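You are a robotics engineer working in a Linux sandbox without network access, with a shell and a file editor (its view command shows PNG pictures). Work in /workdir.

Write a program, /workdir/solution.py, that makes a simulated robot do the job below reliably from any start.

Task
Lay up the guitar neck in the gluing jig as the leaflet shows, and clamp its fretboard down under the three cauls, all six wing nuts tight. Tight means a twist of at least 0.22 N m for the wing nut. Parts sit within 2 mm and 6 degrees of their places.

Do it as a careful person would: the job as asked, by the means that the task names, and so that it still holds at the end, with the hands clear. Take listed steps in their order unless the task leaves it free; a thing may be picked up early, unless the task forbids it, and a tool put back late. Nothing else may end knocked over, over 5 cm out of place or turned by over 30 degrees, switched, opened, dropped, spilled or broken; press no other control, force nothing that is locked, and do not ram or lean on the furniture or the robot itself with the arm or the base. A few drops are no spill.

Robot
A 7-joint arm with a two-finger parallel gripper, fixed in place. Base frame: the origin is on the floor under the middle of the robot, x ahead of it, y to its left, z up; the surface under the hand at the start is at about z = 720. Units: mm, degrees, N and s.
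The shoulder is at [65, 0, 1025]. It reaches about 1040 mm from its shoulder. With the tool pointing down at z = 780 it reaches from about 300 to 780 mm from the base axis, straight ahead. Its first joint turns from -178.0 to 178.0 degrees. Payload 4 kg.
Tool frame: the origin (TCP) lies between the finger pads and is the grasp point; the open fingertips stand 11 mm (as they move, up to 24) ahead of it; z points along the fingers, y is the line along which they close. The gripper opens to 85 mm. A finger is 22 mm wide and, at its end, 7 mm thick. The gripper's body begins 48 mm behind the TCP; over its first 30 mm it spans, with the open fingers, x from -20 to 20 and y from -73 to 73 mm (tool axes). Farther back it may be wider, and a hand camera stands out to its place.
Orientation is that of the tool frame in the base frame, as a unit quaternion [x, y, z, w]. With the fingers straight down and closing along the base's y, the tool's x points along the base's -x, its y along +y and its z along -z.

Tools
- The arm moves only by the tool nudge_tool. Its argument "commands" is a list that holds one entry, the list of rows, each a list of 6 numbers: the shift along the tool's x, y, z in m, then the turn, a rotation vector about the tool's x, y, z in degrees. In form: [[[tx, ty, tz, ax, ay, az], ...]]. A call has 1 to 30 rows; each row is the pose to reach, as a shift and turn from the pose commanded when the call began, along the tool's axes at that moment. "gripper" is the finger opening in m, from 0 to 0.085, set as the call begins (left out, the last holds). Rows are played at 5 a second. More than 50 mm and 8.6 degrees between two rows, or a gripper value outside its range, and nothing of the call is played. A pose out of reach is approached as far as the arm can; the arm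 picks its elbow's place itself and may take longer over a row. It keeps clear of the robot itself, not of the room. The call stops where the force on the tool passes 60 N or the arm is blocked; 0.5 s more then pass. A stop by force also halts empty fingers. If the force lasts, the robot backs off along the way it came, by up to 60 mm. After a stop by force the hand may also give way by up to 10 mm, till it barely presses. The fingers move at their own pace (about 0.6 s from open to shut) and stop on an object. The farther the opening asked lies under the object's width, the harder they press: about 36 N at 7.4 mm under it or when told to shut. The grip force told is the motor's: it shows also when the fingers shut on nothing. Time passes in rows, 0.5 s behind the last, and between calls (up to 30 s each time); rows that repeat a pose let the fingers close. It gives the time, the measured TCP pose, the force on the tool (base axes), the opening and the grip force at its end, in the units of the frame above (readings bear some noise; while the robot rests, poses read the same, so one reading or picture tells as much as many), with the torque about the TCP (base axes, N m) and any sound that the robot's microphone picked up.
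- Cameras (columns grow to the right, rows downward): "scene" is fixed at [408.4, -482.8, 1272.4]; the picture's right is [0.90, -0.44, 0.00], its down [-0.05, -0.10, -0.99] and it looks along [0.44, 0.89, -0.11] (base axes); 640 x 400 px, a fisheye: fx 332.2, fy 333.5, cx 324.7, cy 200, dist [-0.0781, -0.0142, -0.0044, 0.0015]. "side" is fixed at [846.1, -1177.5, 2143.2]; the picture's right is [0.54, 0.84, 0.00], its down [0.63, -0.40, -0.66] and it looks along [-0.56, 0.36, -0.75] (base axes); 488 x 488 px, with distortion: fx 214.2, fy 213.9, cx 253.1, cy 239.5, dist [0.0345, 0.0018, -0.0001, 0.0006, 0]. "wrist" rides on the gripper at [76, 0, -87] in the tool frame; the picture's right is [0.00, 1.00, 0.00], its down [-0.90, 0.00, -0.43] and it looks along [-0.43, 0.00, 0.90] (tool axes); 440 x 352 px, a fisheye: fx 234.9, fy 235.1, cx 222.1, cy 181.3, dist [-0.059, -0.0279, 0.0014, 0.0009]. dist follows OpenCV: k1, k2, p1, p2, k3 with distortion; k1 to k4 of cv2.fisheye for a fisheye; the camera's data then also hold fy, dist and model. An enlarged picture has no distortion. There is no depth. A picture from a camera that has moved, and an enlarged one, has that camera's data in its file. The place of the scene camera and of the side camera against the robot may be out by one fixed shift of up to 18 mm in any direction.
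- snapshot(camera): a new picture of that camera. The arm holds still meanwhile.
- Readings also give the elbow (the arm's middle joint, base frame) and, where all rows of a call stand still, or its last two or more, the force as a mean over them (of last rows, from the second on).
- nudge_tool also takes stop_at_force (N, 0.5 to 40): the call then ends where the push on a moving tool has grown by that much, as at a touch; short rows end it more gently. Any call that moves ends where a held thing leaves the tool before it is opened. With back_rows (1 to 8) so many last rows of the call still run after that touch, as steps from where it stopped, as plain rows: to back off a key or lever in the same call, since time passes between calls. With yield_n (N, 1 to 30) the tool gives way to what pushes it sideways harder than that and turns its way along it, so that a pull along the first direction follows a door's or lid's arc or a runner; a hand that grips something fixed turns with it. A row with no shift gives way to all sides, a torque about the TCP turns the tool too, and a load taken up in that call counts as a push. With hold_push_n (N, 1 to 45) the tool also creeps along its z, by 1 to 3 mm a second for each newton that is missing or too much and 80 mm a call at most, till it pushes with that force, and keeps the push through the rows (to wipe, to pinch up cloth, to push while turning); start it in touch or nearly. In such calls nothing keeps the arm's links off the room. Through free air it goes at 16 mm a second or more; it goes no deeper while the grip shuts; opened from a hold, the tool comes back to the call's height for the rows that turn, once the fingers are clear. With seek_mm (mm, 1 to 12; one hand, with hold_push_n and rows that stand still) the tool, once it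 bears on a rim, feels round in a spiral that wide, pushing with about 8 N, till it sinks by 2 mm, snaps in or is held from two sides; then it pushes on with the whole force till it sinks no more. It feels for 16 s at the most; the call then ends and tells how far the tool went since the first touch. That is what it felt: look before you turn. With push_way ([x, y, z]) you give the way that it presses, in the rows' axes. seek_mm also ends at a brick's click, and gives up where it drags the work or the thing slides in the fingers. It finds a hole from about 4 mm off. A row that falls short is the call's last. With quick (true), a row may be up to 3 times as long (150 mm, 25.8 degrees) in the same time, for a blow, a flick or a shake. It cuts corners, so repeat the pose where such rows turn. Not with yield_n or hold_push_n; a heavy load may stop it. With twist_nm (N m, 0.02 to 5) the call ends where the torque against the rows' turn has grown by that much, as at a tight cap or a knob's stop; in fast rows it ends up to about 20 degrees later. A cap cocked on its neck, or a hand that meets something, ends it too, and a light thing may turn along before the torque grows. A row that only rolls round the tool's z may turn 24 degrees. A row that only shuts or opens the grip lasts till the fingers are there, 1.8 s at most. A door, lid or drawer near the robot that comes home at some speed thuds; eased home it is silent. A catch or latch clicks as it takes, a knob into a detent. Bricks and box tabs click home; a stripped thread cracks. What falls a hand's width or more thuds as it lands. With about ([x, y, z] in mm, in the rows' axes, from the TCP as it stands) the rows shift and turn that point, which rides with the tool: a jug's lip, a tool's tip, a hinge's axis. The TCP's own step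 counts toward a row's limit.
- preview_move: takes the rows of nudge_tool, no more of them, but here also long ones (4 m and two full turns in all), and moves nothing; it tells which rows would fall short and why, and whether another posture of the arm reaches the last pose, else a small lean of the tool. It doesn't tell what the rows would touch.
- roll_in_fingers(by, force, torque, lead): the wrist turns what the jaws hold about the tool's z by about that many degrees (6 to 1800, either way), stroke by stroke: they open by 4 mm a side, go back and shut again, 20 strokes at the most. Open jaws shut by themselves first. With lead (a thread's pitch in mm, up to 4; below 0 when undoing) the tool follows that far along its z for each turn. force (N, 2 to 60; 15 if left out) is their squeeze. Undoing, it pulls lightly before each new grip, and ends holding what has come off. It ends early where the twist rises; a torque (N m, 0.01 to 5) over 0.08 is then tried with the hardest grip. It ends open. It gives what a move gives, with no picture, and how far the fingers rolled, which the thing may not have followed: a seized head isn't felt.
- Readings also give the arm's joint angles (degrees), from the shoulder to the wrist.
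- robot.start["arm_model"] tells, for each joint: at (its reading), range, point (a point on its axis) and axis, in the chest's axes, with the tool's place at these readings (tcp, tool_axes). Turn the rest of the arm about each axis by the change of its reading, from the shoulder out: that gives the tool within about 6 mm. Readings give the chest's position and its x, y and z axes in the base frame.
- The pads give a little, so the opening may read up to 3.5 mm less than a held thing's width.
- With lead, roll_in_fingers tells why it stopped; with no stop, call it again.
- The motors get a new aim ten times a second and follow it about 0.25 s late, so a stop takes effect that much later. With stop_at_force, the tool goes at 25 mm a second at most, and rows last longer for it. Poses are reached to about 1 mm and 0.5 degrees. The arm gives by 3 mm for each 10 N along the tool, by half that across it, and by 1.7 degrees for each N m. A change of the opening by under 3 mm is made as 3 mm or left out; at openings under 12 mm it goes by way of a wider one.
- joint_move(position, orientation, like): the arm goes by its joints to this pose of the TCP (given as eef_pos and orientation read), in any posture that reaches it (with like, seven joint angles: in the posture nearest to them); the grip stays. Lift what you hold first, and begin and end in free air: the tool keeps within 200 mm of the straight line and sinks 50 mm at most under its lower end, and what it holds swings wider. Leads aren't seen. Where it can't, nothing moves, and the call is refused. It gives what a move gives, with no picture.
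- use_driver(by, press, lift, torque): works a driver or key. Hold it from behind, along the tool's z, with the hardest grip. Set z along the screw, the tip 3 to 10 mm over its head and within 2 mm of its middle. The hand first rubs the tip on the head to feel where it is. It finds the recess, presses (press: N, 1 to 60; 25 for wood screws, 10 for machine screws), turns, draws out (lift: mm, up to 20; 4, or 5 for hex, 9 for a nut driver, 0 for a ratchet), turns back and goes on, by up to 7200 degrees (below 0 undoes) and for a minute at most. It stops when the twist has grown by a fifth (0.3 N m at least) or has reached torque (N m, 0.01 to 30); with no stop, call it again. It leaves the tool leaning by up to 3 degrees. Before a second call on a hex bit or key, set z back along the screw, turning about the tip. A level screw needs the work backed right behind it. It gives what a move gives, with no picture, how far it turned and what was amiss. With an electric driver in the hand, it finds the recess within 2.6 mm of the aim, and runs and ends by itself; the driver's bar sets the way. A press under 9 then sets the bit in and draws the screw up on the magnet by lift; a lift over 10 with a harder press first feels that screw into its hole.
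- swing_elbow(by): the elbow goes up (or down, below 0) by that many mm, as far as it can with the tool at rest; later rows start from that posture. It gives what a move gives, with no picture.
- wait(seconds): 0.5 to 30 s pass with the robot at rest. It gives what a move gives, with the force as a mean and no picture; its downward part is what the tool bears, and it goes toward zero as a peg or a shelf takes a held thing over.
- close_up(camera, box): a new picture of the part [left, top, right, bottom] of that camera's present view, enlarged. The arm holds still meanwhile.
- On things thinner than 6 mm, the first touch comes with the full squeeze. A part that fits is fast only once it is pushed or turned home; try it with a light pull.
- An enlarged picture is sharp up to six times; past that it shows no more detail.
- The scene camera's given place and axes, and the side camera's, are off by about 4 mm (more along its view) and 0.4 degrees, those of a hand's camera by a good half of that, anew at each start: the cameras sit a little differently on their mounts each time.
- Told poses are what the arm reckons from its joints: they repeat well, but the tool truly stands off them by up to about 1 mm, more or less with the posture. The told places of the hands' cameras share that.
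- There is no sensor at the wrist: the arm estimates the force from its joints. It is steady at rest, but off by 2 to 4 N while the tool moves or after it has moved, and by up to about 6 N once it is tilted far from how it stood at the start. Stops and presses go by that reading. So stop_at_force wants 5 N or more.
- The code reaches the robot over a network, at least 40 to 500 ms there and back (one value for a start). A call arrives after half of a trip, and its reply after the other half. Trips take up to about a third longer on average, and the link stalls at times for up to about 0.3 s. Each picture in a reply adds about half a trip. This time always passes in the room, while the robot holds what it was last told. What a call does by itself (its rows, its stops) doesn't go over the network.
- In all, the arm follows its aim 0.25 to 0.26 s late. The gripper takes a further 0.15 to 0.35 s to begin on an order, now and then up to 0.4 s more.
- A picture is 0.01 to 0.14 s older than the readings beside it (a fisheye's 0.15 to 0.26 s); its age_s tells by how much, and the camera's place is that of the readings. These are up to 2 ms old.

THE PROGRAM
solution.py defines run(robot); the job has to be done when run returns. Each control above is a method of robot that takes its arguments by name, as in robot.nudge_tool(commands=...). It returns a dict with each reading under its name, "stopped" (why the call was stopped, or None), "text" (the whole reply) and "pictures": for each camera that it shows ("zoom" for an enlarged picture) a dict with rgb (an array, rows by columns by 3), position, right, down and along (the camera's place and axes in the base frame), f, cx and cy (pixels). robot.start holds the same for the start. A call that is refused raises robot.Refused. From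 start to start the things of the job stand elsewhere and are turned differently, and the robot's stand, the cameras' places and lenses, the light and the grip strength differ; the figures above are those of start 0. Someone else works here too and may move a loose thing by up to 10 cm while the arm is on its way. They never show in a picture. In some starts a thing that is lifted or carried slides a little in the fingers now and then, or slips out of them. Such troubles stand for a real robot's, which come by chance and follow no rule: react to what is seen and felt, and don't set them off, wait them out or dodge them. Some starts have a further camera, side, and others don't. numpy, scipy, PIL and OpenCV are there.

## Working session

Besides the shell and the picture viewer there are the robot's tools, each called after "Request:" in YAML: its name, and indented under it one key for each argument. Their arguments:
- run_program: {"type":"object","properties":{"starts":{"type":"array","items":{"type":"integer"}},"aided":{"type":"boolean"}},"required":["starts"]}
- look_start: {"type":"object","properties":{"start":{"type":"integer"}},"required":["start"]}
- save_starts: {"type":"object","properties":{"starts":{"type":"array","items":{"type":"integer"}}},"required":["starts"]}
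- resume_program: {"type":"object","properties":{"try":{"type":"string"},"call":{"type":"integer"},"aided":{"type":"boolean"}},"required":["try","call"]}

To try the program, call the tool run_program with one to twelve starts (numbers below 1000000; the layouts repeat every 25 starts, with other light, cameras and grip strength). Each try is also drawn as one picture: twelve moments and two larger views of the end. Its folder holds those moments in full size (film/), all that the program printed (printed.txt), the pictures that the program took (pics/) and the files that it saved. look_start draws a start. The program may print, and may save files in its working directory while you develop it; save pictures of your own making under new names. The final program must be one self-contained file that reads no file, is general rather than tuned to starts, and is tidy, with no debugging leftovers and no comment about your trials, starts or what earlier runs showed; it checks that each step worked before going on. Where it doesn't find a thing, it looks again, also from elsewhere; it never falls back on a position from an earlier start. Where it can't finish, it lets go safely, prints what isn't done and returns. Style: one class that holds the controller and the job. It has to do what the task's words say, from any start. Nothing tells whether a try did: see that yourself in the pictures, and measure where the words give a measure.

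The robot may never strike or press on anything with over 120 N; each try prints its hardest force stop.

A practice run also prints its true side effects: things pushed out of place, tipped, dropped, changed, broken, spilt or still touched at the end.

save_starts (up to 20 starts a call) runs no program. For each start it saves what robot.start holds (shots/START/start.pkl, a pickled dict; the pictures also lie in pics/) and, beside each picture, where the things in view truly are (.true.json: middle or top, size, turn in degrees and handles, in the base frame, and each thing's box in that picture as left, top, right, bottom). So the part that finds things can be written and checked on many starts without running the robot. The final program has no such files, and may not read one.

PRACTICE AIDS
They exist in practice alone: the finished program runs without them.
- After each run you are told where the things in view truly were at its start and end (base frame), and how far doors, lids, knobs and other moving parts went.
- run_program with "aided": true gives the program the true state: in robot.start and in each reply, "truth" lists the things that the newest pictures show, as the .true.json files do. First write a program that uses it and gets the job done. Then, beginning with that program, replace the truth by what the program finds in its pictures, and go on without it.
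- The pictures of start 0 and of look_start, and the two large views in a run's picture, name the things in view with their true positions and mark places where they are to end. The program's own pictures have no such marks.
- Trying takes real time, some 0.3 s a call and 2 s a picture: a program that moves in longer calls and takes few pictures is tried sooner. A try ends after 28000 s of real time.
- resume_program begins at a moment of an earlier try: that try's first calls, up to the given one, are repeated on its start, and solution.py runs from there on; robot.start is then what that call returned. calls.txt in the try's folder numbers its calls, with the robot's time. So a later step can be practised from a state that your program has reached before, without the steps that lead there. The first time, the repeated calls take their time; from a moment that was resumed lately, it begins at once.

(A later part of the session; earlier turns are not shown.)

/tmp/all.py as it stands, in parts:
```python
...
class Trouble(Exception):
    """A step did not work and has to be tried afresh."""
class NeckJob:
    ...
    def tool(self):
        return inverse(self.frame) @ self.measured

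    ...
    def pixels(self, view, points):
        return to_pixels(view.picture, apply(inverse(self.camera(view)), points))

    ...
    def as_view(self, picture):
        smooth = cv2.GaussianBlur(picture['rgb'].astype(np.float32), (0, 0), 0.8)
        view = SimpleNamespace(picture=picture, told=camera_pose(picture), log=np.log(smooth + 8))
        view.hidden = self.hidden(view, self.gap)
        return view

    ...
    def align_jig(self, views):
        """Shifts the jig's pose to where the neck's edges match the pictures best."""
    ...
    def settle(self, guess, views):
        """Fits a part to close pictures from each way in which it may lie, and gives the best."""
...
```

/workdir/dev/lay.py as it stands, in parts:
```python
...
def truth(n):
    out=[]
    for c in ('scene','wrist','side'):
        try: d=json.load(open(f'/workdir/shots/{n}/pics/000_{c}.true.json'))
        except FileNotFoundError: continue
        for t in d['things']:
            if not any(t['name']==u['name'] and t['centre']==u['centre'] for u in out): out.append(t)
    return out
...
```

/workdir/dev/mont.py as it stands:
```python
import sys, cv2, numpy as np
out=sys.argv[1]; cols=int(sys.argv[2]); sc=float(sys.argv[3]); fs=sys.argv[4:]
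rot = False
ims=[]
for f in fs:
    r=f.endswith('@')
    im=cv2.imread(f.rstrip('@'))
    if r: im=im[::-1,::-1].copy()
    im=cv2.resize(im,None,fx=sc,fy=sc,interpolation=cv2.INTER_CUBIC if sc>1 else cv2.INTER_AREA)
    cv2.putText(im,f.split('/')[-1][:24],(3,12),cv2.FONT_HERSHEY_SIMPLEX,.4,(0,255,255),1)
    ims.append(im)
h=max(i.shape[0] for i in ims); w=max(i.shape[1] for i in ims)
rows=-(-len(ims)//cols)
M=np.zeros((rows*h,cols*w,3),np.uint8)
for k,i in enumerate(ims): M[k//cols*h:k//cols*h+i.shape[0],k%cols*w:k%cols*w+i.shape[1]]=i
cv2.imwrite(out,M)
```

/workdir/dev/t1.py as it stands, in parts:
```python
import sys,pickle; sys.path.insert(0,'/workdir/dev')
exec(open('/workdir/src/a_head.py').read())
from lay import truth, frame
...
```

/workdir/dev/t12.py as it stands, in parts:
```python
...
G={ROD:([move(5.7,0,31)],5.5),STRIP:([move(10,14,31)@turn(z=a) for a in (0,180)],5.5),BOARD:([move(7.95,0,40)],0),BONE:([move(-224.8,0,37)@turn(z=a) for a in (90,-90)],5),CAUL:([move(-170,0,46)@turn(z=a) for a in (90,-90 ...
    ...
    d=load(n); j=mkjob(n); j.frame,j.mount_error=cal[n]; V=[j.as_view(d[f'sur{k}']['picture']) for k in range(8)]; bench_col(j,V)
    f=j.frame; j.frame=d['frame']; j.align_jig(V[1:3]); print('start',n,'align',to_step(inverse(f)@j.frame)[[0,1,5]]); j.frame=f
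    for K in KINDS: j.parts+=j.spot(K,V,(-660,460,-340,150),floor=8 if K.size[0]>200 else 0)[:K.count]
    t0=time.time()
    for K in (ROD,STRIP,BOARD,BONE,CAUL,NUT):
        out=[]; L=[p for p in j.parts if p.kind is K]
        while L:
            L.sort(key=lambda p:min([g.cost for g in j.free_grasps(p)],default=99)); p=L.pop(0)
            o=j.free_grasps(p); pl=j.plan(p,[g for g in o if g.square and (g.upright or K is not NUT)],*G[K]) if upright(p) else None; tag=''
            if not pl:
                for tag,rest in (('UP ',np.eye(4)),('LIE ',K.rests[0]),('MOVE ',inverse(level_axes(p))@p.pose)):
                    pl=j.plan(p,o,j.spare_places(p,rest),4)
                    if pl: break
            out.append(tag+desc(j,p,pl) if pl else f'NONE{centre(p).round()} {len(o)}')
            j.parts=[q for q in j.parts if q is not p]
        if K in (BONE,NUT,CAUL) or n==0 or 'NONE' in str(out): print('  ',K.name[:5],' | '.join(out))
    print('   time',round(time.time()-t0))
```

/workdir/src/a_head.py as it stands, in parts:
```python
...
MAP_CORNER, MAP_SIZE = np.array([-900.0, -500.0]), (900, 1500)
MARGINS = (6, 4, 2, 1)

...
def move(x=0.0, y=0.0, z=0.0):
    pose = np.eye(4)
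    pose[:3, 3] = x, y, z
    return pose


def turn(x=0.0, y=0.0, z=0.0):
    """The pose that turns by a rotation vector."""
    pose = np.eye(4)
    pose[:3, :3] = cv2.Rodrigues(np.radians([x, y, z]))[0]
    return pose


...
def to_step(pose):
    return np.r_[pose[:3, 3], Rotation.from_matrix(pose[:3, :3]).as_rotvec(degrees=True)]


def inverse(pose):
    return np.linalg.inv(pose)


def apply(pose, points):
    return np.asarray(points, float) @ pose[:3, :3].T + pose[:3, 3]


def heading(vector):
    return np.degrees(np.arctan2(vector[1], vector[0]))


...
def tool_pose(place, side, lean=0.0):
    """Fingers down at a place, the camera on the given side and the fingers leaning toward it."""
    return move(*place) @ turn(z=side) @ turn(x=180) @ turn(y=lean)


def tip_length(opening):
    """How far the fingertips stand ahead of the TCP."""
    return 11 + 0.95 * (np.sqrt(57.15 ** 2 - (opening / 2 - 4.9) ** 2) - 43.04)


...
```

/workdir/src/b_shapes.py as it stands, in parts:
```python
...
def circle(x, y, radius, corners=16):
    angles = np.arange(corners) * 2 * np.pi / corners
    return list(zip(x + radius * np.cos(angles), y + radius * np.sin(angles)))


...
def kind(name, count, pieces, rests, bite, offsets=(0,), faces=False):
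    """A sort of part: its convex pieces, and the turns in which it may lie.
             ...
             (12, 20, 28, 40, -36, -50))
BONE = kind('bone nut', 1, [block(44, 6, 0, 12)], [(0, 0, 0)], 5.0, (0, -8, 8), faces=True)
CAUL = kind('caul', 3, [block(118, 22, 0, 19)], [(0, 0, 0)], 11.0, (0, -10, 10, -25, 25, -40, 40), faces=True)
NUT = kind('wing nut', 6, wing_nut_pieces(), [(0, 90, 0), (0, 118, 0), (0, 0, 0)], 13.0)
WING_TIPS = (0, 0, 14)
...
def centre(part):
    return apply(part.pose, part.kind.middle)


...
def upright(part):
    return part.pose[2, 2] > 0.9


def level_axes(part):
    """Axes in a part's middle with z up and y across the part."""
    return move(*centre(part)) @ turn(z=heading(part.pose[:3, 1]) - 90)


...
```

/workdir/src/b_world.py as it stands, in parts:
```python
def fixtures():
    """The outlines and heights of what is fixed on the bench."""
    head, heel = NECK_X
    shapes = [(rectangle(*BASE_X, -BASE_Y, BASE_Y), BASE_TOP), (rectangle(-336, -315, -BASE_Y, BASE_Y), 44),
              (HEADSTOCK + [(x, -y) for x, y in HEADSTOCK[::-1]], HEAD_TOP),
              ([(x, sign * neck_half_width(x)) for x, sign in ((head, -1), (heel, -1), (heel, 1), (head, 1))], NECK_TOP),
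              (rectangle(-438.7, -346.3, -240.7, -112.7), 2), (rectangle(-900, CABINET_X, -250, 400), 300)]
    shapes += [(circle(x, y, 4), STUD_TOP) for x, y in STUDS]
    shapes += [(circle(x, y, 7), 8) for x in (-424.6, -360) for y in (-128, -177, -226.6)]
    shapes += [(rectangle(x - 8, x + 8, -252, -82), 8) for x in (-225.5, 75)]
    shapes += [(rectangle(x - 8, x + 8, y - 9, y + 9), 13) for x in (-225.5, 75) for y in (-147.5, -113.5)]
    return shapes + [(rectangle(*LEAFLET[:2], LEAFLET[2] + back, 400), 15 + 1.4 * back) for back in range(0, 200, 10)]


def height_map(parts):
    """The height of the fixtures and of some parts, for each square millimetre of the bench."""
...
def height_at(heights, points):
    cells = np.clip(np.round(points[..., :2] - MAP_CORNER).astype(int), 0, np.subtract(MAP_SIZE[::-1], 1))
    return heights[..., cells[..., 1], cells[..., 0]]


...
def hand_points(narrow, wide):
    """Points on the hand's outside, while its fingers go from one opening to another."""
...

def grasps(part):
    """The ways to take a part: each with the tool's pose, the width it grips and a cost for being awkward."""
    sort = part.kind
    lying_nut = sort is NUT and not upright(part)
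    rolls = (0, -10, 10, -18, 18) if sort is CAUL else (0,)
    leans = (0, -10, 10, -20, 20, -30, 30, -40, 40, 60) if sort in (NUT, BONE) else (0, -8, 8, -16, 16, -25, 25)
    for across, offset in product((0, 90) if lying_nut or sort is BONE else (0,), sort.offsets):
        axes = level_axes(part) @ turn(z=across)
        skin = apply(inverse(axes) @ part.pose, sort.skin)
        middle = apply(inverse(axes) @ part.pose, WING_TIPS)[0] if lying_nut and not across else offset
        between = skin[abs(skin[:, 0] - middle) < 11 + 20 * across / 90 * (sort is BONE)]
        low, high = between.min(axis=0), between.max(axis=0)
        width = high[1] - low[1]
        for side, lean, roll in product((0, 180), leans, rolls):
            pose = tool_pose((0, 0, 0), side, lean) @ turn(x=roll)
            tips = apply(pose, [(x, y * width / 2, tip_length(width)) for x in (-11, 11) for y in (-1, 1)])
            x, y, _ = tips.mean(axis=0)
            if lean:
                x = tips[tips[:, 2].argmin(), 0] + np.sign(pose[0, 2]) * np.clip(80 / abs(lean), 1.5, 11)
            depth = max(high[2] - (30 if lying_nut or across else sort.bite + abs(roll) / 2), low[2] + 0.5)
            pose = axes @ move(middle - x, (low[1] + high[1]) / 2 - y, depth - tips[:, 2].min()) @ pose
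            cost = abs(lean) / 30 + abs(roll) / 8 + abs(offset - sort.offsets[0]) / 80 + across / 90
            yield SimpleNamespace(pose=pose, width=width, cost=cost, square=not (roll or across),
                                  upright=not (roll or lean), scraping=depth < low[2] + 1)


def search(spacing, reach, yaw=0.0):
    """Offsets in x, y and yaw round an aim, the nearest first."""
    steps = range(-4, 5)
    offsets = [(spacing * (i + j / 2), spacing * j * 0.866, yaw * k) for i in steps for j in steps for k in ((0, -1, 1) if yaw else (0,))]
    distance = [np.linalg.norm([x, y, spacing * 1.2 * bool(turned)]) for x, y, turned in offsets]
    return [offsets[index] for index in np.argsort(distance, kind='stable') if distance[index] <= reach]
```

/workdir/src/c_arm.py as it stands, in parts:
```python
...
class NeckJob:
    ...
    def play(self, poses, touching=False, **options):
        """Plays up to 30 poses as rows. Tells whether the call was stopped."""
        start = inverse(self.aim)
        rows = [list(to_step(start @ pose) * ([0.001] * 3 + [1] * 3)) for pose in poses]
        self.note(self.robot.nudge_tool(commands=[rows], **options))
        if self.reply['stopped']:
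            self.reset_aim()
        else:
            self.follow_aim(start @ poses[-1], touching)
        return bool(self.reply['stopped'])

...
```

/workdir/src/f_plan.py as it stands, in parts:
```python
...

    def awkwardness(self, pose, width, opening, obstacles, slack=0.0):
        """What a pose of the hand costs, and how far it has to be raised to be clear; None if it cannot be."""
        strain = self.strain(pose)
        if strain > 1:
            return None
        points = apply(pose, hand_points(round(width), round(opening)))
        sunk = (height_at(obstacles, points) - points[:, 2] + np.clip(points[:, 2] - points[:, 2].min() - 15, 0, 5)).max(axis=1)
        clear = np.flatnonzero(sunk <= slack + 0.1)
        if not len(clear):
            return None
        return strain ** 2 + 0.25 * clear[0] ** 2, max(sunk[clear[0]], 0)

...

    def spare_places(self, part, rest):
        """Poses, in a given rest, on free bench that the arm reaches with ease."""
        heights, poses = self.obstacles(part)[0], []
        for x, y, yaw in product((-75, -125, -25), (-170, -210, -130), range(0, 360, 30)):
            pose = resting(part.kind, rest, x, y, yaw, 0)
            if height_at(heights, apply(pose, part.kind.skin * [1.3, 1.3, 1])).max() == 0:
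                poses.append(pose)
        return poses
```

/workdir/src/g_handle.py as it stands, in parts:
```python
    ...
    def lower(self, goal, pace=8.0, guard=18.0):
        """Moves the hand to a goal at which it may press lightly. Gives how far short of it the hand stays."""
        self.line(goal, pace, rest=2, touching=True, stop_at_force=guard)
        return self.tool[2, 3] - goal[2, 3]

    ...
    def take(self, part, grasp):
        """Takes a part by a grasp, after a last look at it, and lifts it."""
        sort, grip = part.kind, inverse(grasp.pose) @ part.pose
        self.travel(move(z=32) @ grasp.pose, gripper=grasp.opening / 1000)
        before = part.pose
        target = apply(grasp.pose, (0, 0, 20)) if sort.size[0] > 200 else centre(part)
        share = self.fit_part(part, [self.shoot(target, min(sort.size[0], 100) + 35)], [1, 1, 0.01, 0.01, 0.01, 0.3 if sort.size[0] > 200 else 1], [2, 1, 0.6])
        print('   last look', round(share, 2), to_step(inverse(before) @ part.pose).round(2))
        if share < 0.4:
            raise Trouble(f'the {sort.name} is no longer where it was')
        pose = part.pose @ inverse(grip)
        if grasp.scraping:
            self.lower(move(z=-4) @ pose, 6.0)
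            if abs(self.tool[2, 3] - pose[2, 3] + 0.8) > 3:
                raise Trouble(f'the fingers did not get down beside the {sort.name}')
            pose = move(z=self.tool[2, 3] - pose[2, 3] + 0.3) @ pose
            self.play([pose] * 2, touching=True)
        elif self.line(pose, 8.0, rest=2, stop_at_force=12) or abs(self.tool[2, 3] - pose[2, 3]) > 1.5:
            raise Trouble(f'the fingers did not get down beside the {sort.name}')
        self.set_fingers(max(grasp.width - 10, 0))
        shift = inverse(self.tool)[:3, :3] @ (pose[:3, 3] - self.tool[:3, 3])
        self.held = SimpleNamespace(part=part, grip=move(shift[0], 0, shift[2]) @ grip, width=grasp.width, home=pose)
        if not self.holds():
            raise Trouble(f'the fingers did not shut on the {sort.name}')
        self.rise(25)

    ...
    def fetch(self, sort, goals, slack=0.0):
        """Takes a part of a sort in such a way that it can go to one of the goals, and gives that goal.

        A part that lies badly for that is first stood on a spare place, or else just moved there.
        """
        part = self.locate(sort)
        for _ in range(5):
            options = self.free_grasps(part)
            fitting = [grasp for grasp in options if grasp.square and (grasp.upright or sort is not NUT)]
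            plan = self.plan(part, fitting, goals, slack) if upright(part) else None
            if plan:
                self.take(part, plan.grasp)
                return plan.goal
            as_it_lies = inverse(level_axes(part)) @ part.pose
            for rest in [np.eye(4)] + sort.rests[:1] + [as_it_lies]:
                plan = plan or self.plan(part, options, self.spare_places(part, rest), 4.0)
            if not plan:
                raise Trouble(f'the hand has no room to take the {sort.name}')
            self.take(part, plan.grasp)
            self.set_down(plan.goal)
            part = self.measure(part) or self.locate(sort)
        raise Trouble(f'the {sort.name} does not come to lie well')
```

View /workdir/pics/m.png

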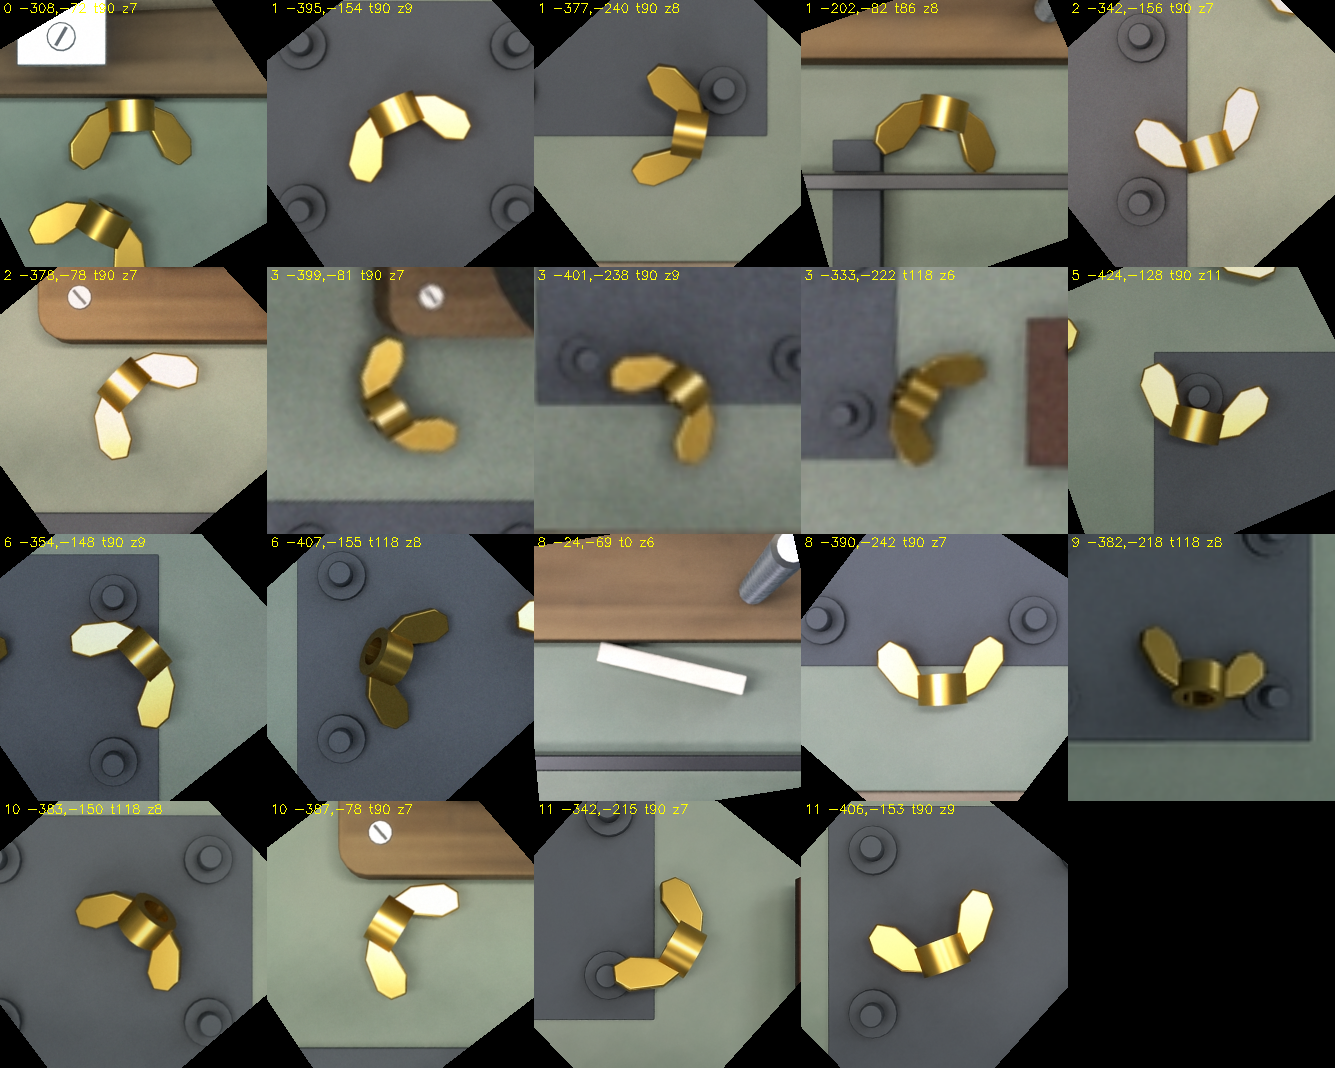

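```bash
cd /workdir && python3 - <<'E'
def sub(f,a,b,c=1):
    s=open(f).read(); assert a in s,(f,a); open(f,'w').write(s.replace(a,b,c))
s=open('src/b_world.py').read(); a=s.index('def grasps('); b=s.index('def search(')
s=s[:a]+'''def grasp_poses(part, closings):
    """Poses of the hand round a part, with the fingers closing at some angles to the part's y."""
    sort = part.kind
    lying_nut = sort is NUT and not upright(part)
    rolls = (0, -10, 10, -18, 18) if sort is CAUL else (0,)
    leans = (0, -10, 10, -20, 20, -30, 30, -40, 40, 60) if sort in (NUT, BONE) else (0, -8, 8, -16, 16, -25, 25)
    for closing, offset in product(closings, sort.offsets):
        axes = level_axes(part) @ turn(z=closing)
        skin = apply(inverse(axes) @ part.pose, sort.skin)
        middle = offset + (apply(inverse(axes) @ part.pose, WING_TIPS)[0] if lying_nut and not closing else 0)
        between = skin[abs(skin[:, 0] - middle) < 11]
        low, high = between.min(axis=0), between.max(axis=0)
        for side, lean, roll in product((0, 180), leans, rolls):
            pose = tool_pose((0, 0, 0), side, lean) @ turn(x=roll)
            width = high[1] - low[1]
            tips = apply(pose, [(x, y * width / 2, tip_length(width)) for x in (-11, 11) for y in (-1, 1)])
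            x, y, _ = tips.mean(axis=0)
            if lean:
                x = tips[tips[:, 2].argmin(), 0] + np.sign(pose[0, 2]) * np.clip(80 / abs(lean), 1.5, 11)
            depth = max(high[2] - (30 if lying_nut or closing else sort.bite + abs(roll) / 2), low[2] + 0.4)
            pose = axes @ move(middle - x, (low[1] + high[1]) / 2 - y, depth - tips[:, 2].min()) @ pose
            cost = abs(lean) / 30 + abs(roll) / 8 + abs(offset - sort.offsets[0]) / min(sort.size[0], 80)
            yield SimpleNamespace(pose=pose, width=width, cost=cost, square=not (roll or closing),
                                  plain=not (roll or lean or offset), rolled=bool(roll))


def pinch(part, pose, width):
    """How the pads of a hand at a pose meet a part: its width between them, and how far within their
    rims it touches. That depth is 0 where the two touches do not face each other."""
    skin = apply(inverse(pose) @ part.pose, part.kind.skin)
    within = np.minimum(11 - abs(skin[:, 0]), tip_length(width) - skin[:, 2])
    if (within > 1).sum() < 4:
        return width, 0.0
    low, high = skin[within > 0, 1].min(), skin[within > 0, 1].max()
    sides = [(abs(skin[:, 1] - y) < 1) & (within > 0.8) for y in (low, high)]
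    if not all(side.any() for side in sides) or abs(low + high) > 4 or high - low < 4:
        return width, 0.0
    skew = np.linalg.norm(skin[sides[0], None, ::2] - skin[sides[1], ::2], axis=-1).min()
    return high - low, min(within[side].max() for side in sides) * (skew < 0.37 * (high - low))


'''+s[b:]
s=s.replace('''    shapes += [(circle(x, y, 7), 8) for x in (-424.6, -360) for y in (-128, -177, -226.6)]''','''    shapes += [(circle(x, y, radius), top) for x in (-424.6, -360) for y in (-128, -177, -226.6) for radius, top in ((7, 4), (3, 8))]''')
open('src/b_world.py','w').write(s)
sub('src/b_shapes.py','5.0, (0, -8, 8), faces','5.0, (0, -4, 4, -8, 8), faces')
sub('src/b_shapes.py','(0, 0, 0)], 13.0)','(0, 0, 0)], 13.0, (0, -4, 4, -8, 8))')
s=open('src/f_plan.py').read(); a=s.index('    def awkwardness'); b=s.index('    def spare_places')
s=s[:a]+'''    def lifts(self, pose, width, opening, obstacles):
        """For each margin, how far a hand at a pose has to be raised to be clear of everything."""
        points = apply(pose, hand_points(round(width), round(opening)))
        headroom = np.clip(points[:, 2] - points[:, 2].min() - 15, 0, 5)
        return np.maximum((height_at(obstacles, points) - points[:, 2] + headroom).max(axis=1), 0)

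    def free_grasps(self, part, closings=(0,)):
        """The grasps that hold and for which there is room, with the opening to come in by, the cheapest first."""
        obstacles, free = self.obstacles(part), []
        for grasp in grasp_poses(part, closings):
            strain, options = self.strain(grasp.pose), []
            for room, tightness in ((14, 0), (8, 0.4), (5, 1.2)) if strain <= 1 else ():
                lifts = self.lifts(grasp.pose, grasp.width, grasp.width + room, obstacles)
                for lift, index in zip(*np.unique(lifts, return_index=True)):
                    if lift < part.kind.size[2] - 2:
                        width, depth = pinch(part, move(z=lift) @ grasp.pose, grasp.width)
                        if grasp.rolled and not lift:
                            width, depth = grasp.width, 4.0
                        if depth > 1:
                            options.append((tightness + MARGIN_COSTS[index] + 2 / depth + lift / 10, room, lift, width))
                if not lifts[0]:
                    break
            if options:
                cost, room, lift, width = min(options)
                grasp.pose, grasp.opening = move(z=lift) @ grasp.pose, grasp.width + room
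                grasp.square &= width > grasp.width - 2
                grasp.width, grasp.cost = width, grasp.cost + cost + strain ** 2
                free.append(grasp)
        return sorted(free, key=lambda grasp: grasp.cost)

    def plan(self, part, options, goals, slack):
        """The cheapest of some grasps with one of some goals for the part; None if no pair will do.

        The slack is how far above its goal the part may be let go.
        """
        obstacles, best = self.obstacles(part), None
        for grasp in options:
            if best and grasp.cost >= best.cost:
                break
            poses = np.array(goals).reshape(-1, 4, 4) @ inverse(part.pose) @ grasp.pose
            for goal, pose in zip(goals, poses):
                if pose[2, 2] < -0.45 and (strain := self.strain(pose)) <= 1:
                    lifts = self.lifts(pose, grasp.width, grasp.width + 9, obstacles)
                    cost = np.where(lifts <= slack + 0.1, MARGIN_COSTS + lifts / 10, np.inf).min()
                    cost += grasp.cost + strain ** 2 + 1 + pose[2, 2]
                    if cost < (best.cost if best else np.inf):
                        best = SimpleNamespace(grasp=grasp, goal=goal, cost=cost)
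        return best

    def plan_aside(self, part):
        """A plan that stands a part on a spare place, or else lays it there."""
        sort, as_it_lies = part.kind, inverse(level_axes(part)) @ part.pose
        options = self.free_grasps(part)
        square = [grasp for grasp in options if grasp.square]
        plan = (self.plan(part, square, self.spare_places(part, np.eye(4)), 4.0)
                or self.plan(part, square, self.spare_places(part, sort.rests[0]), 4.0))
        if sort in (NUT, BONE) and (not plan or plan.cost > 4.5):
            options += self.free_grasps(part, range(15, 180, 15))
        if not plan or plan.cost > 4.5:
            other = self.plan(part, sorted(options, key=lambda grasp: grasp.cost), self.spare_places(part, as_it_lies), 4.0)
            plan = other if other and (not plan or other.cost + 1.5 < plan.cost) else plan
        return plan

'''+s[b:]
open('src/f_plan.py','w').write(s)
sub('src/a_head.py','MARGINS = (6, 4, 2, 1)','MARGINS, MARGIN_COSTS = (6, 4, 2, 1), np.array([0, 0.25, 1, 2.5])')
s=open('src/g_handle.py').read()
a=s.index('            options = self.free_grasps(part)'); b=s.index('            if not plan:\n                raise Trouble(f\'the hand has no room')
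s=s[:a]+'''            if upright(part):
                options = [grasp for grasp in self.free_grasps(part) if grasp.square and (grasp.plain or sort is not NUT)]
                plan = self.plan(part, options, goals, slack)
                if plan and (plan.cost < 4.5 or moved):
                    self.take(part, plan.grasp)
                    return plan.goal
            plan = self.plan_aside(part)
'''+s[b:]
s=s.replace('for _ in range(5):\n            if upright','for moved in range(5):\n            if upright')
s=s.replace('''        if grasp.scraping:
            self.lower(move(z=-4) @ pose, 6.0)
            if abs(self.tool[2, 3] - pose[2, 3] + 0.8) > 3:''','''        if sort is NUT and not upright(part):
            if self.lower(move(z=-2.5) @ pose, 6.0) > 5:''')
open('src/g_handle.py','w').write(s)
s=open('dev/t12.py').read(); a=s.index('            o=j.free_grasps(p)'); b=s.index('            out.append')
s=s[:a]+'''            o=j.free_grasps(p); pl=j.plan(p,[g for g in o if g.square and (g.plain or K is not NUT)],*G[K]) if upright(p) else None; tag=''
            if not pl or pl.cost>4.5:
                pl=j.plan_aside(p); tag=pl and ('UP ' if pl.goal[2,2]>.9 else 'LIE ')
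'''+s[b:]
s=s.replace("    t0=time.time()\n","""    t0=time.time()
    for p in j.parts:
        if p.kind is NUT:
            t=min(truth(n),key=lambda t:np.linalg.norm(apply(inverse(j.frame),t['centre'])-centre(p))); yaw=heading(p.pose[:3,1])-90
            W=[j.as_view(v['picture']) for k,v in d.items() if k[:4]=='wing' and np.linalg.norm(j.pixels(j.as_view(d[k[:-1]+'a']['picture']),centre(p))-220)<60]
            if W: p.pose=j.settle(p,W).pose
            sk=apply(p.pose,NUT.skin); p.pose=move(z=np.percentile(height_at(height_map([]),sk)-sk[:,2],99.5))@p.pose
""").replace("f=j.frame; j.frame=d['frame']; j.align_jig(V[1:3]); print('start',n,'align',to_step(inverse(f)@j.frame)[[0,1,5]]); j.frame=f","print('start',n)").replace("K in (BONE,NUT,CAUL)","K in (NUT,) or 'UP' in str(out)")
open('dev/t12.py','w').write(s)
E
python3 dev/t12.py 0 1 2 3 4 5 > /tmp/a.txt 2>&1 & python3 dev/t12.py 6 7 8 9 10 11 > /tmp/b.txt 2>&1; wait; cat /tmp/a.txt /tmp/b.txt; dev/build.sh exp_a
```

```text
start 0
   truss c1.4 x-35 l0>0 o14 w6
   carbo c1.2 x-20 l0>0 o14 w5 | c1.3 x-20 l0>0 o14 w5
   fretb c1.3 x20 l0>0 o14 w51
   bone  c0.5 x0 l0>0 o14 w6
   caul c0.2 x-0 l0>0 o14 w22 | c0.3 x0 l0>0 o14 w22 | c0.3 x0 l0>0 o14 w22
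   wing  UP c2.5 x12 l40>50 o14 w38 | UP c2.7 x12 l40>50 o14 w38 | UP c3.0 x12 l40>50 o14 w38 | UP c2.6 x12 l40>48 o14 w38 | LIE c1.4 x12 l0>0 o14 w37 | LIE c1.6 x2 l10>10 o14 w29
   time 15
start 1
   wing  LIE c1.1 x4 l0>6 o14 w38 | LIE c1.2 x3 l10>12 o14 w38 | UP c2.3 x12 l40>51 o14 w38 | UP c2.9 x12 l40>49 o14 w38 | LIE c0.3 x2 l0>0 o14 w31 | LIE c6.8 x3 l20>20 o6 w33
   time 16
start 2
   wing  LIE c1.1 x3 l10>15 o14 w38 | LIE c1.0 x8 l0>1 o14 w38 | LIE c1.5 x3 l20>24 o14 w38 | UP c3.0 x12 l40>49 o14 w38 | LIE c1.9 x1 l20>20 o14 w31 | LIE c1.3 x-1 l0>0 o14 w13
   time 12
start 3
   wing  LIE c0.8 x8 l0>0 o14 w38 | LIE c0.9 x3 l10>10 o14 w38 | UP c4.1 x12 l40>50 o14 w38 | UP c2.9 x12 l40>50 o14 w38 | LIE c1.9 x-1 l30>30 o14 w38 | LIE c2.8 x12 l0>0 o14 w38
   time 10
start 4
   wing  LIE c0.6 x5 l10>10 o14 w38 | LIE c0.8 x4 l0>0 o14 w38 | UP c2.7 x12 l40>50 o14 w38 | UP c2.2 x12 l40>50 o14 w38 | UP c2.2 x12 l40>50 o14 w38 | LIE c0.8 x3 l10>10 o14 w38
   time 9
start 5
   wing  LIE c0.3 x4 l0>1 o14 w38 | UP c3.3 x9 l30>59 o14 w38 | LIE c0.3 x4 l0>2 o14 w38 | UP c2.9 x9 l30>59 o14 w38 | UP c3.2 x9 l30>61 o14 w38 | LIE c1.0 x4 l0>3 o14 w38
   time 14
start 6
   wing  UP c2.8 x12 l40>50 o14 w38 | UP c3.7 x9 l30>60 o14 w38 | UP c2.9 x12 l40>49 o14 w38 | UP c3.0 x12 l40>55 o14 w38 | LIE c2.1 x11 l0>31 o8 w38 | LIE c2.9 x-4 l40>40 o14 w38
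   time 13
start 7
   bone  UP c1.7 x0 l20>20 o14 w44
   wing  LIE c0.6 x3 l10>10 o14 w38 | UP c3.2 x12 l40>49 o14 w38 | UP c3.3 x12 l40>49 o14 w38 | UP c3.1 x9 l30>60 o14 w38 | UP c2.8 x12 l40>50 o14 w38 | LIE c0.4 x2 l0>0 o14 w31
   time 16
start 8
   bone  NONE[-24. -69.   6.] 0
   wing  UP c2.8 x9 l30>59 o14 w38 | LIE c0.7 x3 l10>9 o14 w38 | UP c3.2 x12 l40>49 o14 w38 | UP c4.0 x12 l40>51 o14 w38 | UP c2.3 x12 l40>51 o14 w38 | LIE c1.3 x1 l10>10 o14 w31
   time 14
start 9
   wing  UP c3.4 x9 l30>60 o14 w38 | LIE c0.8 x4 l0>0 o14 w38 | UP c3.5 x13 l30>60 o14 w38 | LIE c2.0 x3 l20>20 o14 w38 | LIE c1.8 x3 l20>20 o14 w38 | LIE c3.3 x4 l0>0 o8 w38
   time 9
start 10
   wing  LIE c0.5 x4 l0>2 o14 w38 | LIE c0.8 x4 l0>3 o14 w38 | LIE c1.7 x3 l0>30 o14 w38 | UP c2.3 x12 l40>51 o14 w38 | UP c2.7 x12 l40>48 o14 w38 | LIE c1.7 x-1 l0>0 o14 w13
   time 14
start 11
   wing  UP c3.5 x12 l40>54 o14 w38 | UP c3.2 x12 l40>52 o14 w38 | LIE c0.9 x4 l0>2 o14 w38 | UP c2.6 x12 l40>49 o14 w38 | LIE c2.2 x9 l30>30 o14 w38 | LIE c1.4 x2 l0>0 o14 w28
   time 13
1260 solution.py
```

Request:
run_program:
  starts: [0]
  aided: true

```text
start 0: the program ran to its end; ended at 221 s after 109 calls; force stops 0; side effects: none; picture: runs/013_start0/film.png
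truly, at the start (base frame, mm): truss rod middle [316.0, 358.0, 733.0], turned -45.0 degrees; carbon strip middle [340.0, 382.0, 733.0], turned -45.0 degrees; carbon strip middle [364.0, 407.0, 733.0], turned -45.0 degrees; slotted fretboard middle [277.0, 319.0, 731.0], turned -45.0 degrees; bone nut middle [574.0, 91.0, 726.0], turned -114.0 degrees; cork-faced caul middle [554.0, 14.0, 729.0], turned 42.0 degrees; cork-faced caul middle [536.0, 155.0, 729.0], turned -26.0 degrees; cork-faced caul middle [668.0, 133.0, 729.0], turned 85.0 degrees; wing nut middle [216.0, 589.0, 727.0], turned -43.0 degrees; wing nut middle [186.0, 574.0, 727.0], turned -74.0 degrees; wing nut middle [9.0, 744.0, 727.0], turned -24.0 degrees; wing nut middle [48.0, 678.0, 727.0], turned -17.0 degrees; wing nut middle [-15.0, 605.0, 727.0], turned -32.0 degrees; wing nut middle [137.0, 751.0, 727.0], turned 84.0 degrees
truly, at the end (base frame, mm): truss rod middle [483.0, 424.0, 755.0], turned -45.0 degrees; carbon strip middle [340.0, 382.0, 733.0], turned -45.0 degrees; carbon strip middle [364.0, 407.0, 733.0], turned -45.0 degrees; slotted fretboard middle [277.0, 319.0, 731.0], turned -45.0 degrees; bone nut middle [574.0, 91.0, 726.0], turned -114.0 degrees; cork-faced caul middle [554.0, 14.0, 729.0], turned 42.0 degrees; cork-faced caul middle [536.0, 155.0, 729.0], turned -26.0 degrees; cork-faced caul middle [668.0, 133.0, 729.0], turned 85.0 degrees; wing nut middle [-15.0, 605.0, 727.0], turned -32.0 degrees
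truly, parts that move: tool box lid turns from 0 (shut) to 105 (open) degrees: -0 at the start, -0 to -0 on the way, -0 at the end
== jig call 30 t=66.4
[ 4.84732844e+02  4.21670564e+02  7.19745334e+02  1.76990830e-02
  2.44515642e-02 -4.50049911e+01] [-0.66473567  2.77579253 -3.76010985 -0.19063208 -0.04344022  0.15656644]
== survey call 47 t=88.9
   last look 0.88 [ 0.    0.18 -0.   -0.    0.   -0.1 ]
   along 4 1.07 [-6.1, 2.2, -0.8]
   end [-0.22  0.34  4.67  0.14 -0.09 -0.02] [0.6, -1.2, 4.3]
   feel [np.float64(39.87), np.float64(40.04)]
== rod call 69 t=154.4
   last look 0.28 [-0.02 -1.22  0.    0.   -0.   -0.46]
Traceback (most recent call last):
  File "solution.py", line 1252, in run
    job.lay_in_channel(STRIP, 10, 14); say('strip')
    ~~~~~~~~~~~~~~~~~~^^^^^^^^^^^^^^^
  File "solution.py", line 1146, in lay_in_channel
    goal = self.fetch(sort, [seat] if sort is ROD else [seat, seat @ turn(z=180)], 5.5)
  File "solution.py", line 1121, in fetch
    self.take(part, plan.grasp)
    ~~~~~~~~~^^^^^^^^^^^^^^^^^^
  File "solution.py", line 1075, in take
    raise Trouble(f'the {sort.name} is no longer where it was')
<run_path>.Trouble: the carbon strip is no longer where it was
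== end call 108 t=220.9
truss  [-2.9  0.4 35.3] 0.0 0
carbon [ -74.3 -130.4   13.2] 0.0 0
carbon [-75.  -95.7  13.2] 0.0 0
slotte [ -74.3 -219.5   11.2] 0.0 0
bone n [ 297.  -170.7    6.4] -69.0 0
cork-f [ 337.3 -239.3    9.5] 87.0 0
cork-f [ 224.8 -152.3    9.4] 19.0 0
cork-f [333.7 -74.5   9.4] 130.0 0
wing n [-483.  -223.8    7. ] 13.0 90
```

```bash
cd /workdir && sed -n '48,108p' runs/013_start0/moves.txt | sed 's/nudge_tool//; s/commands/n/; s/stop_at_force/saf/; s/\[.mean force.*//' | cut -c1-175 | grep -v close_up | head -40; ls runs/013_start0/pics | tail -20 | tr '\n' ' '; python3 dev/mont.py pics/m.png 4 0.8 $(ls runs/013_start0/pics/*zoom*.png | tail -8)
```

```text
48 104.2  {'n': 8, 'gripper': 0.085} p [122.9, -227.2, 128.0] F [0.4, -1.1, -1.3] T [0.32, -0.03, -0.21] gap 85.2 0.1 [25, 23, 4, 122, -15, 27, 45] None 
50 107.6  {'n': 13, 'gripper': 0.085} p [-238.3, -220.0, 128.5] F [-0.1, -1.8, -1.0] T [0.41, 0.0, -0.15] gap 85.2 0.1 [91, 28, 15, 113, -6, 31, -19] None 
52 112.5  {'n': 19, 'gripper': np.float64(0.020200053752310345)} p [-101.0, -164.3, 68.8] F [-1.4, -0.1, 0.9] T [-0.02, -0.24, -0.05] gap 20.4 0.0 [81, 43, 36, 107, -36, 43, -
53 113.9 swing_elbow {'by': 200} p [-101.0, -164.1, 69.0] F [-1.0, -0.4, -0.1] T [0.12, -0.23, -0.04] gap 20.4 0.0 [73, 40, 23, 106, -24, 38, -81] None ['out of reach, approac
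55 116.4  {'n': 6, 'saf': 12} p [-101.0, -163.7, 36.8] F [1.1, -0.5, 0.5] T [0.1, 0.03, 0.0] gap 20.4 0.1 [71, 44, 20, 107, -26, 34, -79] None 
56 117.8  {'n': 1, 'gripper': 0.0} p [-101.0, -163.7, 36.8] F [1.1, -0.4, 0.5] T [0.04, -0.03, 0.01] gap 6.0 35.0 [71, 44, 20, 107, -26, 34, -79] None 
57 119.3  {'n': 4} p [-101.4, -163.3, 61.7] F [-1.3, -0.3, -1.8] T [0.1, -0.29, -0.14] gap 6.0 35.6 [72, 41, 22, 106, -24, 38, -81] None []
58 123.1  {'n': 16} p [-33.9, -0.4, 83.9] F [-2.7, -1.4, -0.8] T [0.2, -0.37, -0.11] gap 6.0 35.4 [58, 53, 22, 71, -23, 60, -77] None 
59 129.5  {'n': 29, 'saf': 25} p [-34.2, -0.1, 72.7] F [-1.4, -1.4, -2.7] T [0.21, -0.26, -0.06] gap 6.0 34.9 [58, 54, 22, 71, -23, 59, -77] None []
60 131.3  {'n': 6, 'saf': 25} p [-26.9, -0.1, 73.6] F [-6.1, 2.2, -0.8] T [0.16, -0.53, -0.15] gap 6.0 34.5 [57, 54, 22, 71, -23, 59, -76] None []
61 137.1  {'n': 26, 'saf': 25} p [-29.5, 0.3, 64.4] F [0.6, -1.2, 4.3] T [0.32, -0.14, -0.1] gap 6.0 35.1 [59, 55, 23, 71, -22, 58, -78] None []
62 139.1  {'n': 1, 'gripper': 0.018} p [-29.6, 0.1, 64.4] F [-0.2, -1.1, 1.1] T [0.23, -0.09, -0.06] gap 18.0 0.0 [59, 55, 23, 71, -22, 58, -78] None 
63 140.5  {'n': 4} p [-29.8, 0.1, 97.4] F [-0.9, 0.5, -0.5] T [0.05, -0.24, -0.06] gap 18.0 0.0 [59, 53, 24, 70, -21, 62, -79] None []
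64 144.6  {'n': 17, 'gripper': 0.0} p [-169.3, -0.5, 80.2] F [-2.4, -0.2, 1.0] T [0.13, -0.33, -0.05] gap 0.0 29.2 [62, 55, 2, 64, -2, 61, -14] None 
65 146.6  {'n': 7, 'saf': 18.0} p [-169.5, -0.0, 64.1] F [-3.6, -2.0, 7.2] T [-0.02, -0.23, -0.04] gap 0.0 29.6 [62, 57, 2, 64, -2, 59, -14] None 
66 147.8  {'n': 3} p [-169.4, -0.3, 80.2] F [-0.6, -0.7, -1.4] T [0.05, -0.15, -0.22] gap 0.0 29.2 [62, 55, 2, 64, -2, 61, -14] None []
67 151.2  {'n': 14, 'gripper': 0.0} p [180.7, -0.1, 79.8] F [-0.9, -0.8, -1.0] T [0.17, -0.23, 0.0] gap 0.0 29.3 [28, 56, 1, 62, -1, 62, 18] None 
68 153.2  {'n': 7, 'saf': 18.0} p [180.6, -0.2, 64.2] F [-2.9, -1.7, 5.8] T [0.12, -0.11, 0.01] gap 0.0 29.2 [28, 57, 1, 63, -1, 60, 18] None 
69 154.4  {'n': 3} p [180.2, -0.0, 80.0] F [-0.5, 0.9, -0.9] T [-0.03, 0.0, -0.1] gap 0.0 29.2 [28, 56, 1, 62, -1, 62, 18] None []
70 157.2  {'n': 9, 'gripper': 0.085} p [102.7, -160.2, 128.3] F [0.1, -1.0, 0.8] T [0.09, 0.03, -0.17] gap 85.2 0.0 [25, 29, -4, 112, -4, 31, 28] None 
72 160.3  {'n': 12, 'gripper': 0.085} p [-237.1, -155.0, 128.2] F [-1.8, -0.9, -2.5] T [0.25, -0.28, -0.04] gap 85.2 0.2 [78, 33, 4, 102, 2, 36, -22] None 
74 164.4  {'n': 16, 'gripper': 0.085} p [289.6, -70.2, 241.0] F [-0.5, -1.2, 0.0] T [0.1, -0.04, -0.17] gap 85.2 0.1 [15, 38, 4, 69, -9, 65, 36] None 
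76 167.0  {'n': 9, 'gripper': 0.085} p [9.2, -69.8, 241.9] F [0.2, 0.6, 0.3] T [-0.16, -0.21, -0.06] gap 85.2 0.1 [46, 27, 3, 88, -2, 55, 3] None 
78 169.3  {'n': 8, 'gripper': 0.085} p [-250.7, -70.5, 241.7] F [-1.1, -1.6, 0.4] T [0.25, -0.17, -0.11] gap 85.2 0.0 [75, 35, 4, 75, 2, 62, -27] None 
80 171.8  {'n': 8, 'gripper': 0.085} p [-510.8, -42.8, 229.6] F [-1.4, -0.6, 0.0] T [0.11, -0.24, -0.35] gap 85.2 0.1 [98, 56, 11, 40, 10, 68, -51] None 
82 174.0  {'n': 7, 'gripper': 0.085} p [-510.5, -260.7, 242.4] F [-0.5, 0.3, -0.8] T [-0.01, -0.06, -0.11] gap 85.2 0.0 [108, 41, 6, 63, 5, 71, -61] None 
84 176.8  {'n': 8, 'gripper': 0.085} p [-250.6, -260.2, 241.2] F [-1.8, 1.3, -0.4] T [-0.18, -0.27, -0.2] gap 85.2 0.0 [82, 15, -5, 107, 10, 51, -48] None 
86 179.1  {'n': 8, 'gripper': 0.085} p [9.7, -218.8, 247.9] F [-1.1, -0.8, -0.6] T [0.02, -0.24, -0.14] gap 85.2 0.0 [46, 15, 4, 105, -1, 61, 3] None 
88 181.7  {'n': 9, 'gripper': 0.085} p [289.3, -260.5, 242.2] F [-1.6, -0.2, -1.6] T [0.1, -0.38, -0.26] gap 85.2 0.1 [10, 19, 14, 102, -15, 54, 56] None 
90 195.8  {'n': 9, 'gripper': 0.085} p [102.5, -160.4, 128.7] F [0.0, -0.7, -0.1] T [0.08, -0.03, -0.11] gap 85.2 0.1 [34, 28, 7, 112, -16, 32, 39] None 
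92 199.0  {'n': 12, 'gripper': 0.085} p [-237.5, -154.2, 128.6] F [-0.4, 0.0, -1.4] T [-0.15, -0.12, -0.18] gap 85.2 0.1 [87, 34, 17, 102, -10, 36, -11] None 
94 200.9  {'n': 5, 'gripper': 0.085} p [-236.6, -193.1, 128.4] F [-0.4, -0.8, -0.6] T [0.25, -0.19, -0.03] gap 85.2 0.1 [90, 30, 17, 109, -9, 33, -14] None 
96 204.1  {'n': 12, 'gripper': 0.085} p [103.9, -193.3, 128.5] F [-0.5, 0.0, -0.6] T [0.04, -0.08, 0.0] gap 85.2 0.2 [32, 26, 7, 118, -16, 29, 42] None 
98 206.7  {'n': 8, 'gripper': 0.085} p [-71.9, -327.5, 137.5] F [-0.4, -0.3, 0.2] T [0.03, -0.15, 0.04] gap 85.2 0.0 [77, 15, 22, 133, -10, 33, -22] None 
100 209.8  {'n': 11, 'gripper': 0.085} p [260.8, -346.1, 128.7] F [-0.8, 1.1, -1.0] T [-0.1, -0.33, -0.15] gap 85.2 0.1 [7, 21, 16, 127, -26, 26, 56] None 
102 212.0  {'n': 6, 'gripper': 0.085} p [334.4, -304.7, 128.7] F [-0.4, -0.5, 0.4] T [0.14, -0.08, -0.08] gap 85.2 0.0 [9, 29, 22, 114, -28, 33, 48] None 
104 215.1  {'n': 11, 'gripper': 0.085} p [3.7, -281.5, 137.6] F [-1.3, 0.0, -2.1] T [0.02, -0.14, -0.03] gap 85.2 0.1 [66, 20, 28, 127, -16, 37, -11] None 
105 216.0 swing_elbow {'by': 200} p [3.7, -281.5, 137.2] F [-0.9, 0.2, -2.2] T [0.04, -0.15, -0.01] gap 85.2 0.2 [66, 20, 28, 126, -16, 37, -11] None ['out of reach, approache
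107 220.9  {'n': 19, 'gripper': np.float64(0.01891751503322107)} p [220.3, -250.8, 74.4] F [0.3, 0.0, -0.6] T [0.22, -0.16, -0.04] gap 19.2 0.1 [11, 35, -2, 112, 2, 33, 120] N
112_zoom.json 112_zoom.png 114_zoom.json 114_zoom.png 116_zoom.json 116_zoom.png 118_zoom.json 118_zoom.png 121_zoom.json 121_zoom.png 123_zoom.json 123_zoom.png 125_zoom.json 125_zoom.png 128_zoom.json 128_zoom.png 131_zoom.json 131_zoom.png 132_wrist.json 132_wrist.png 
```

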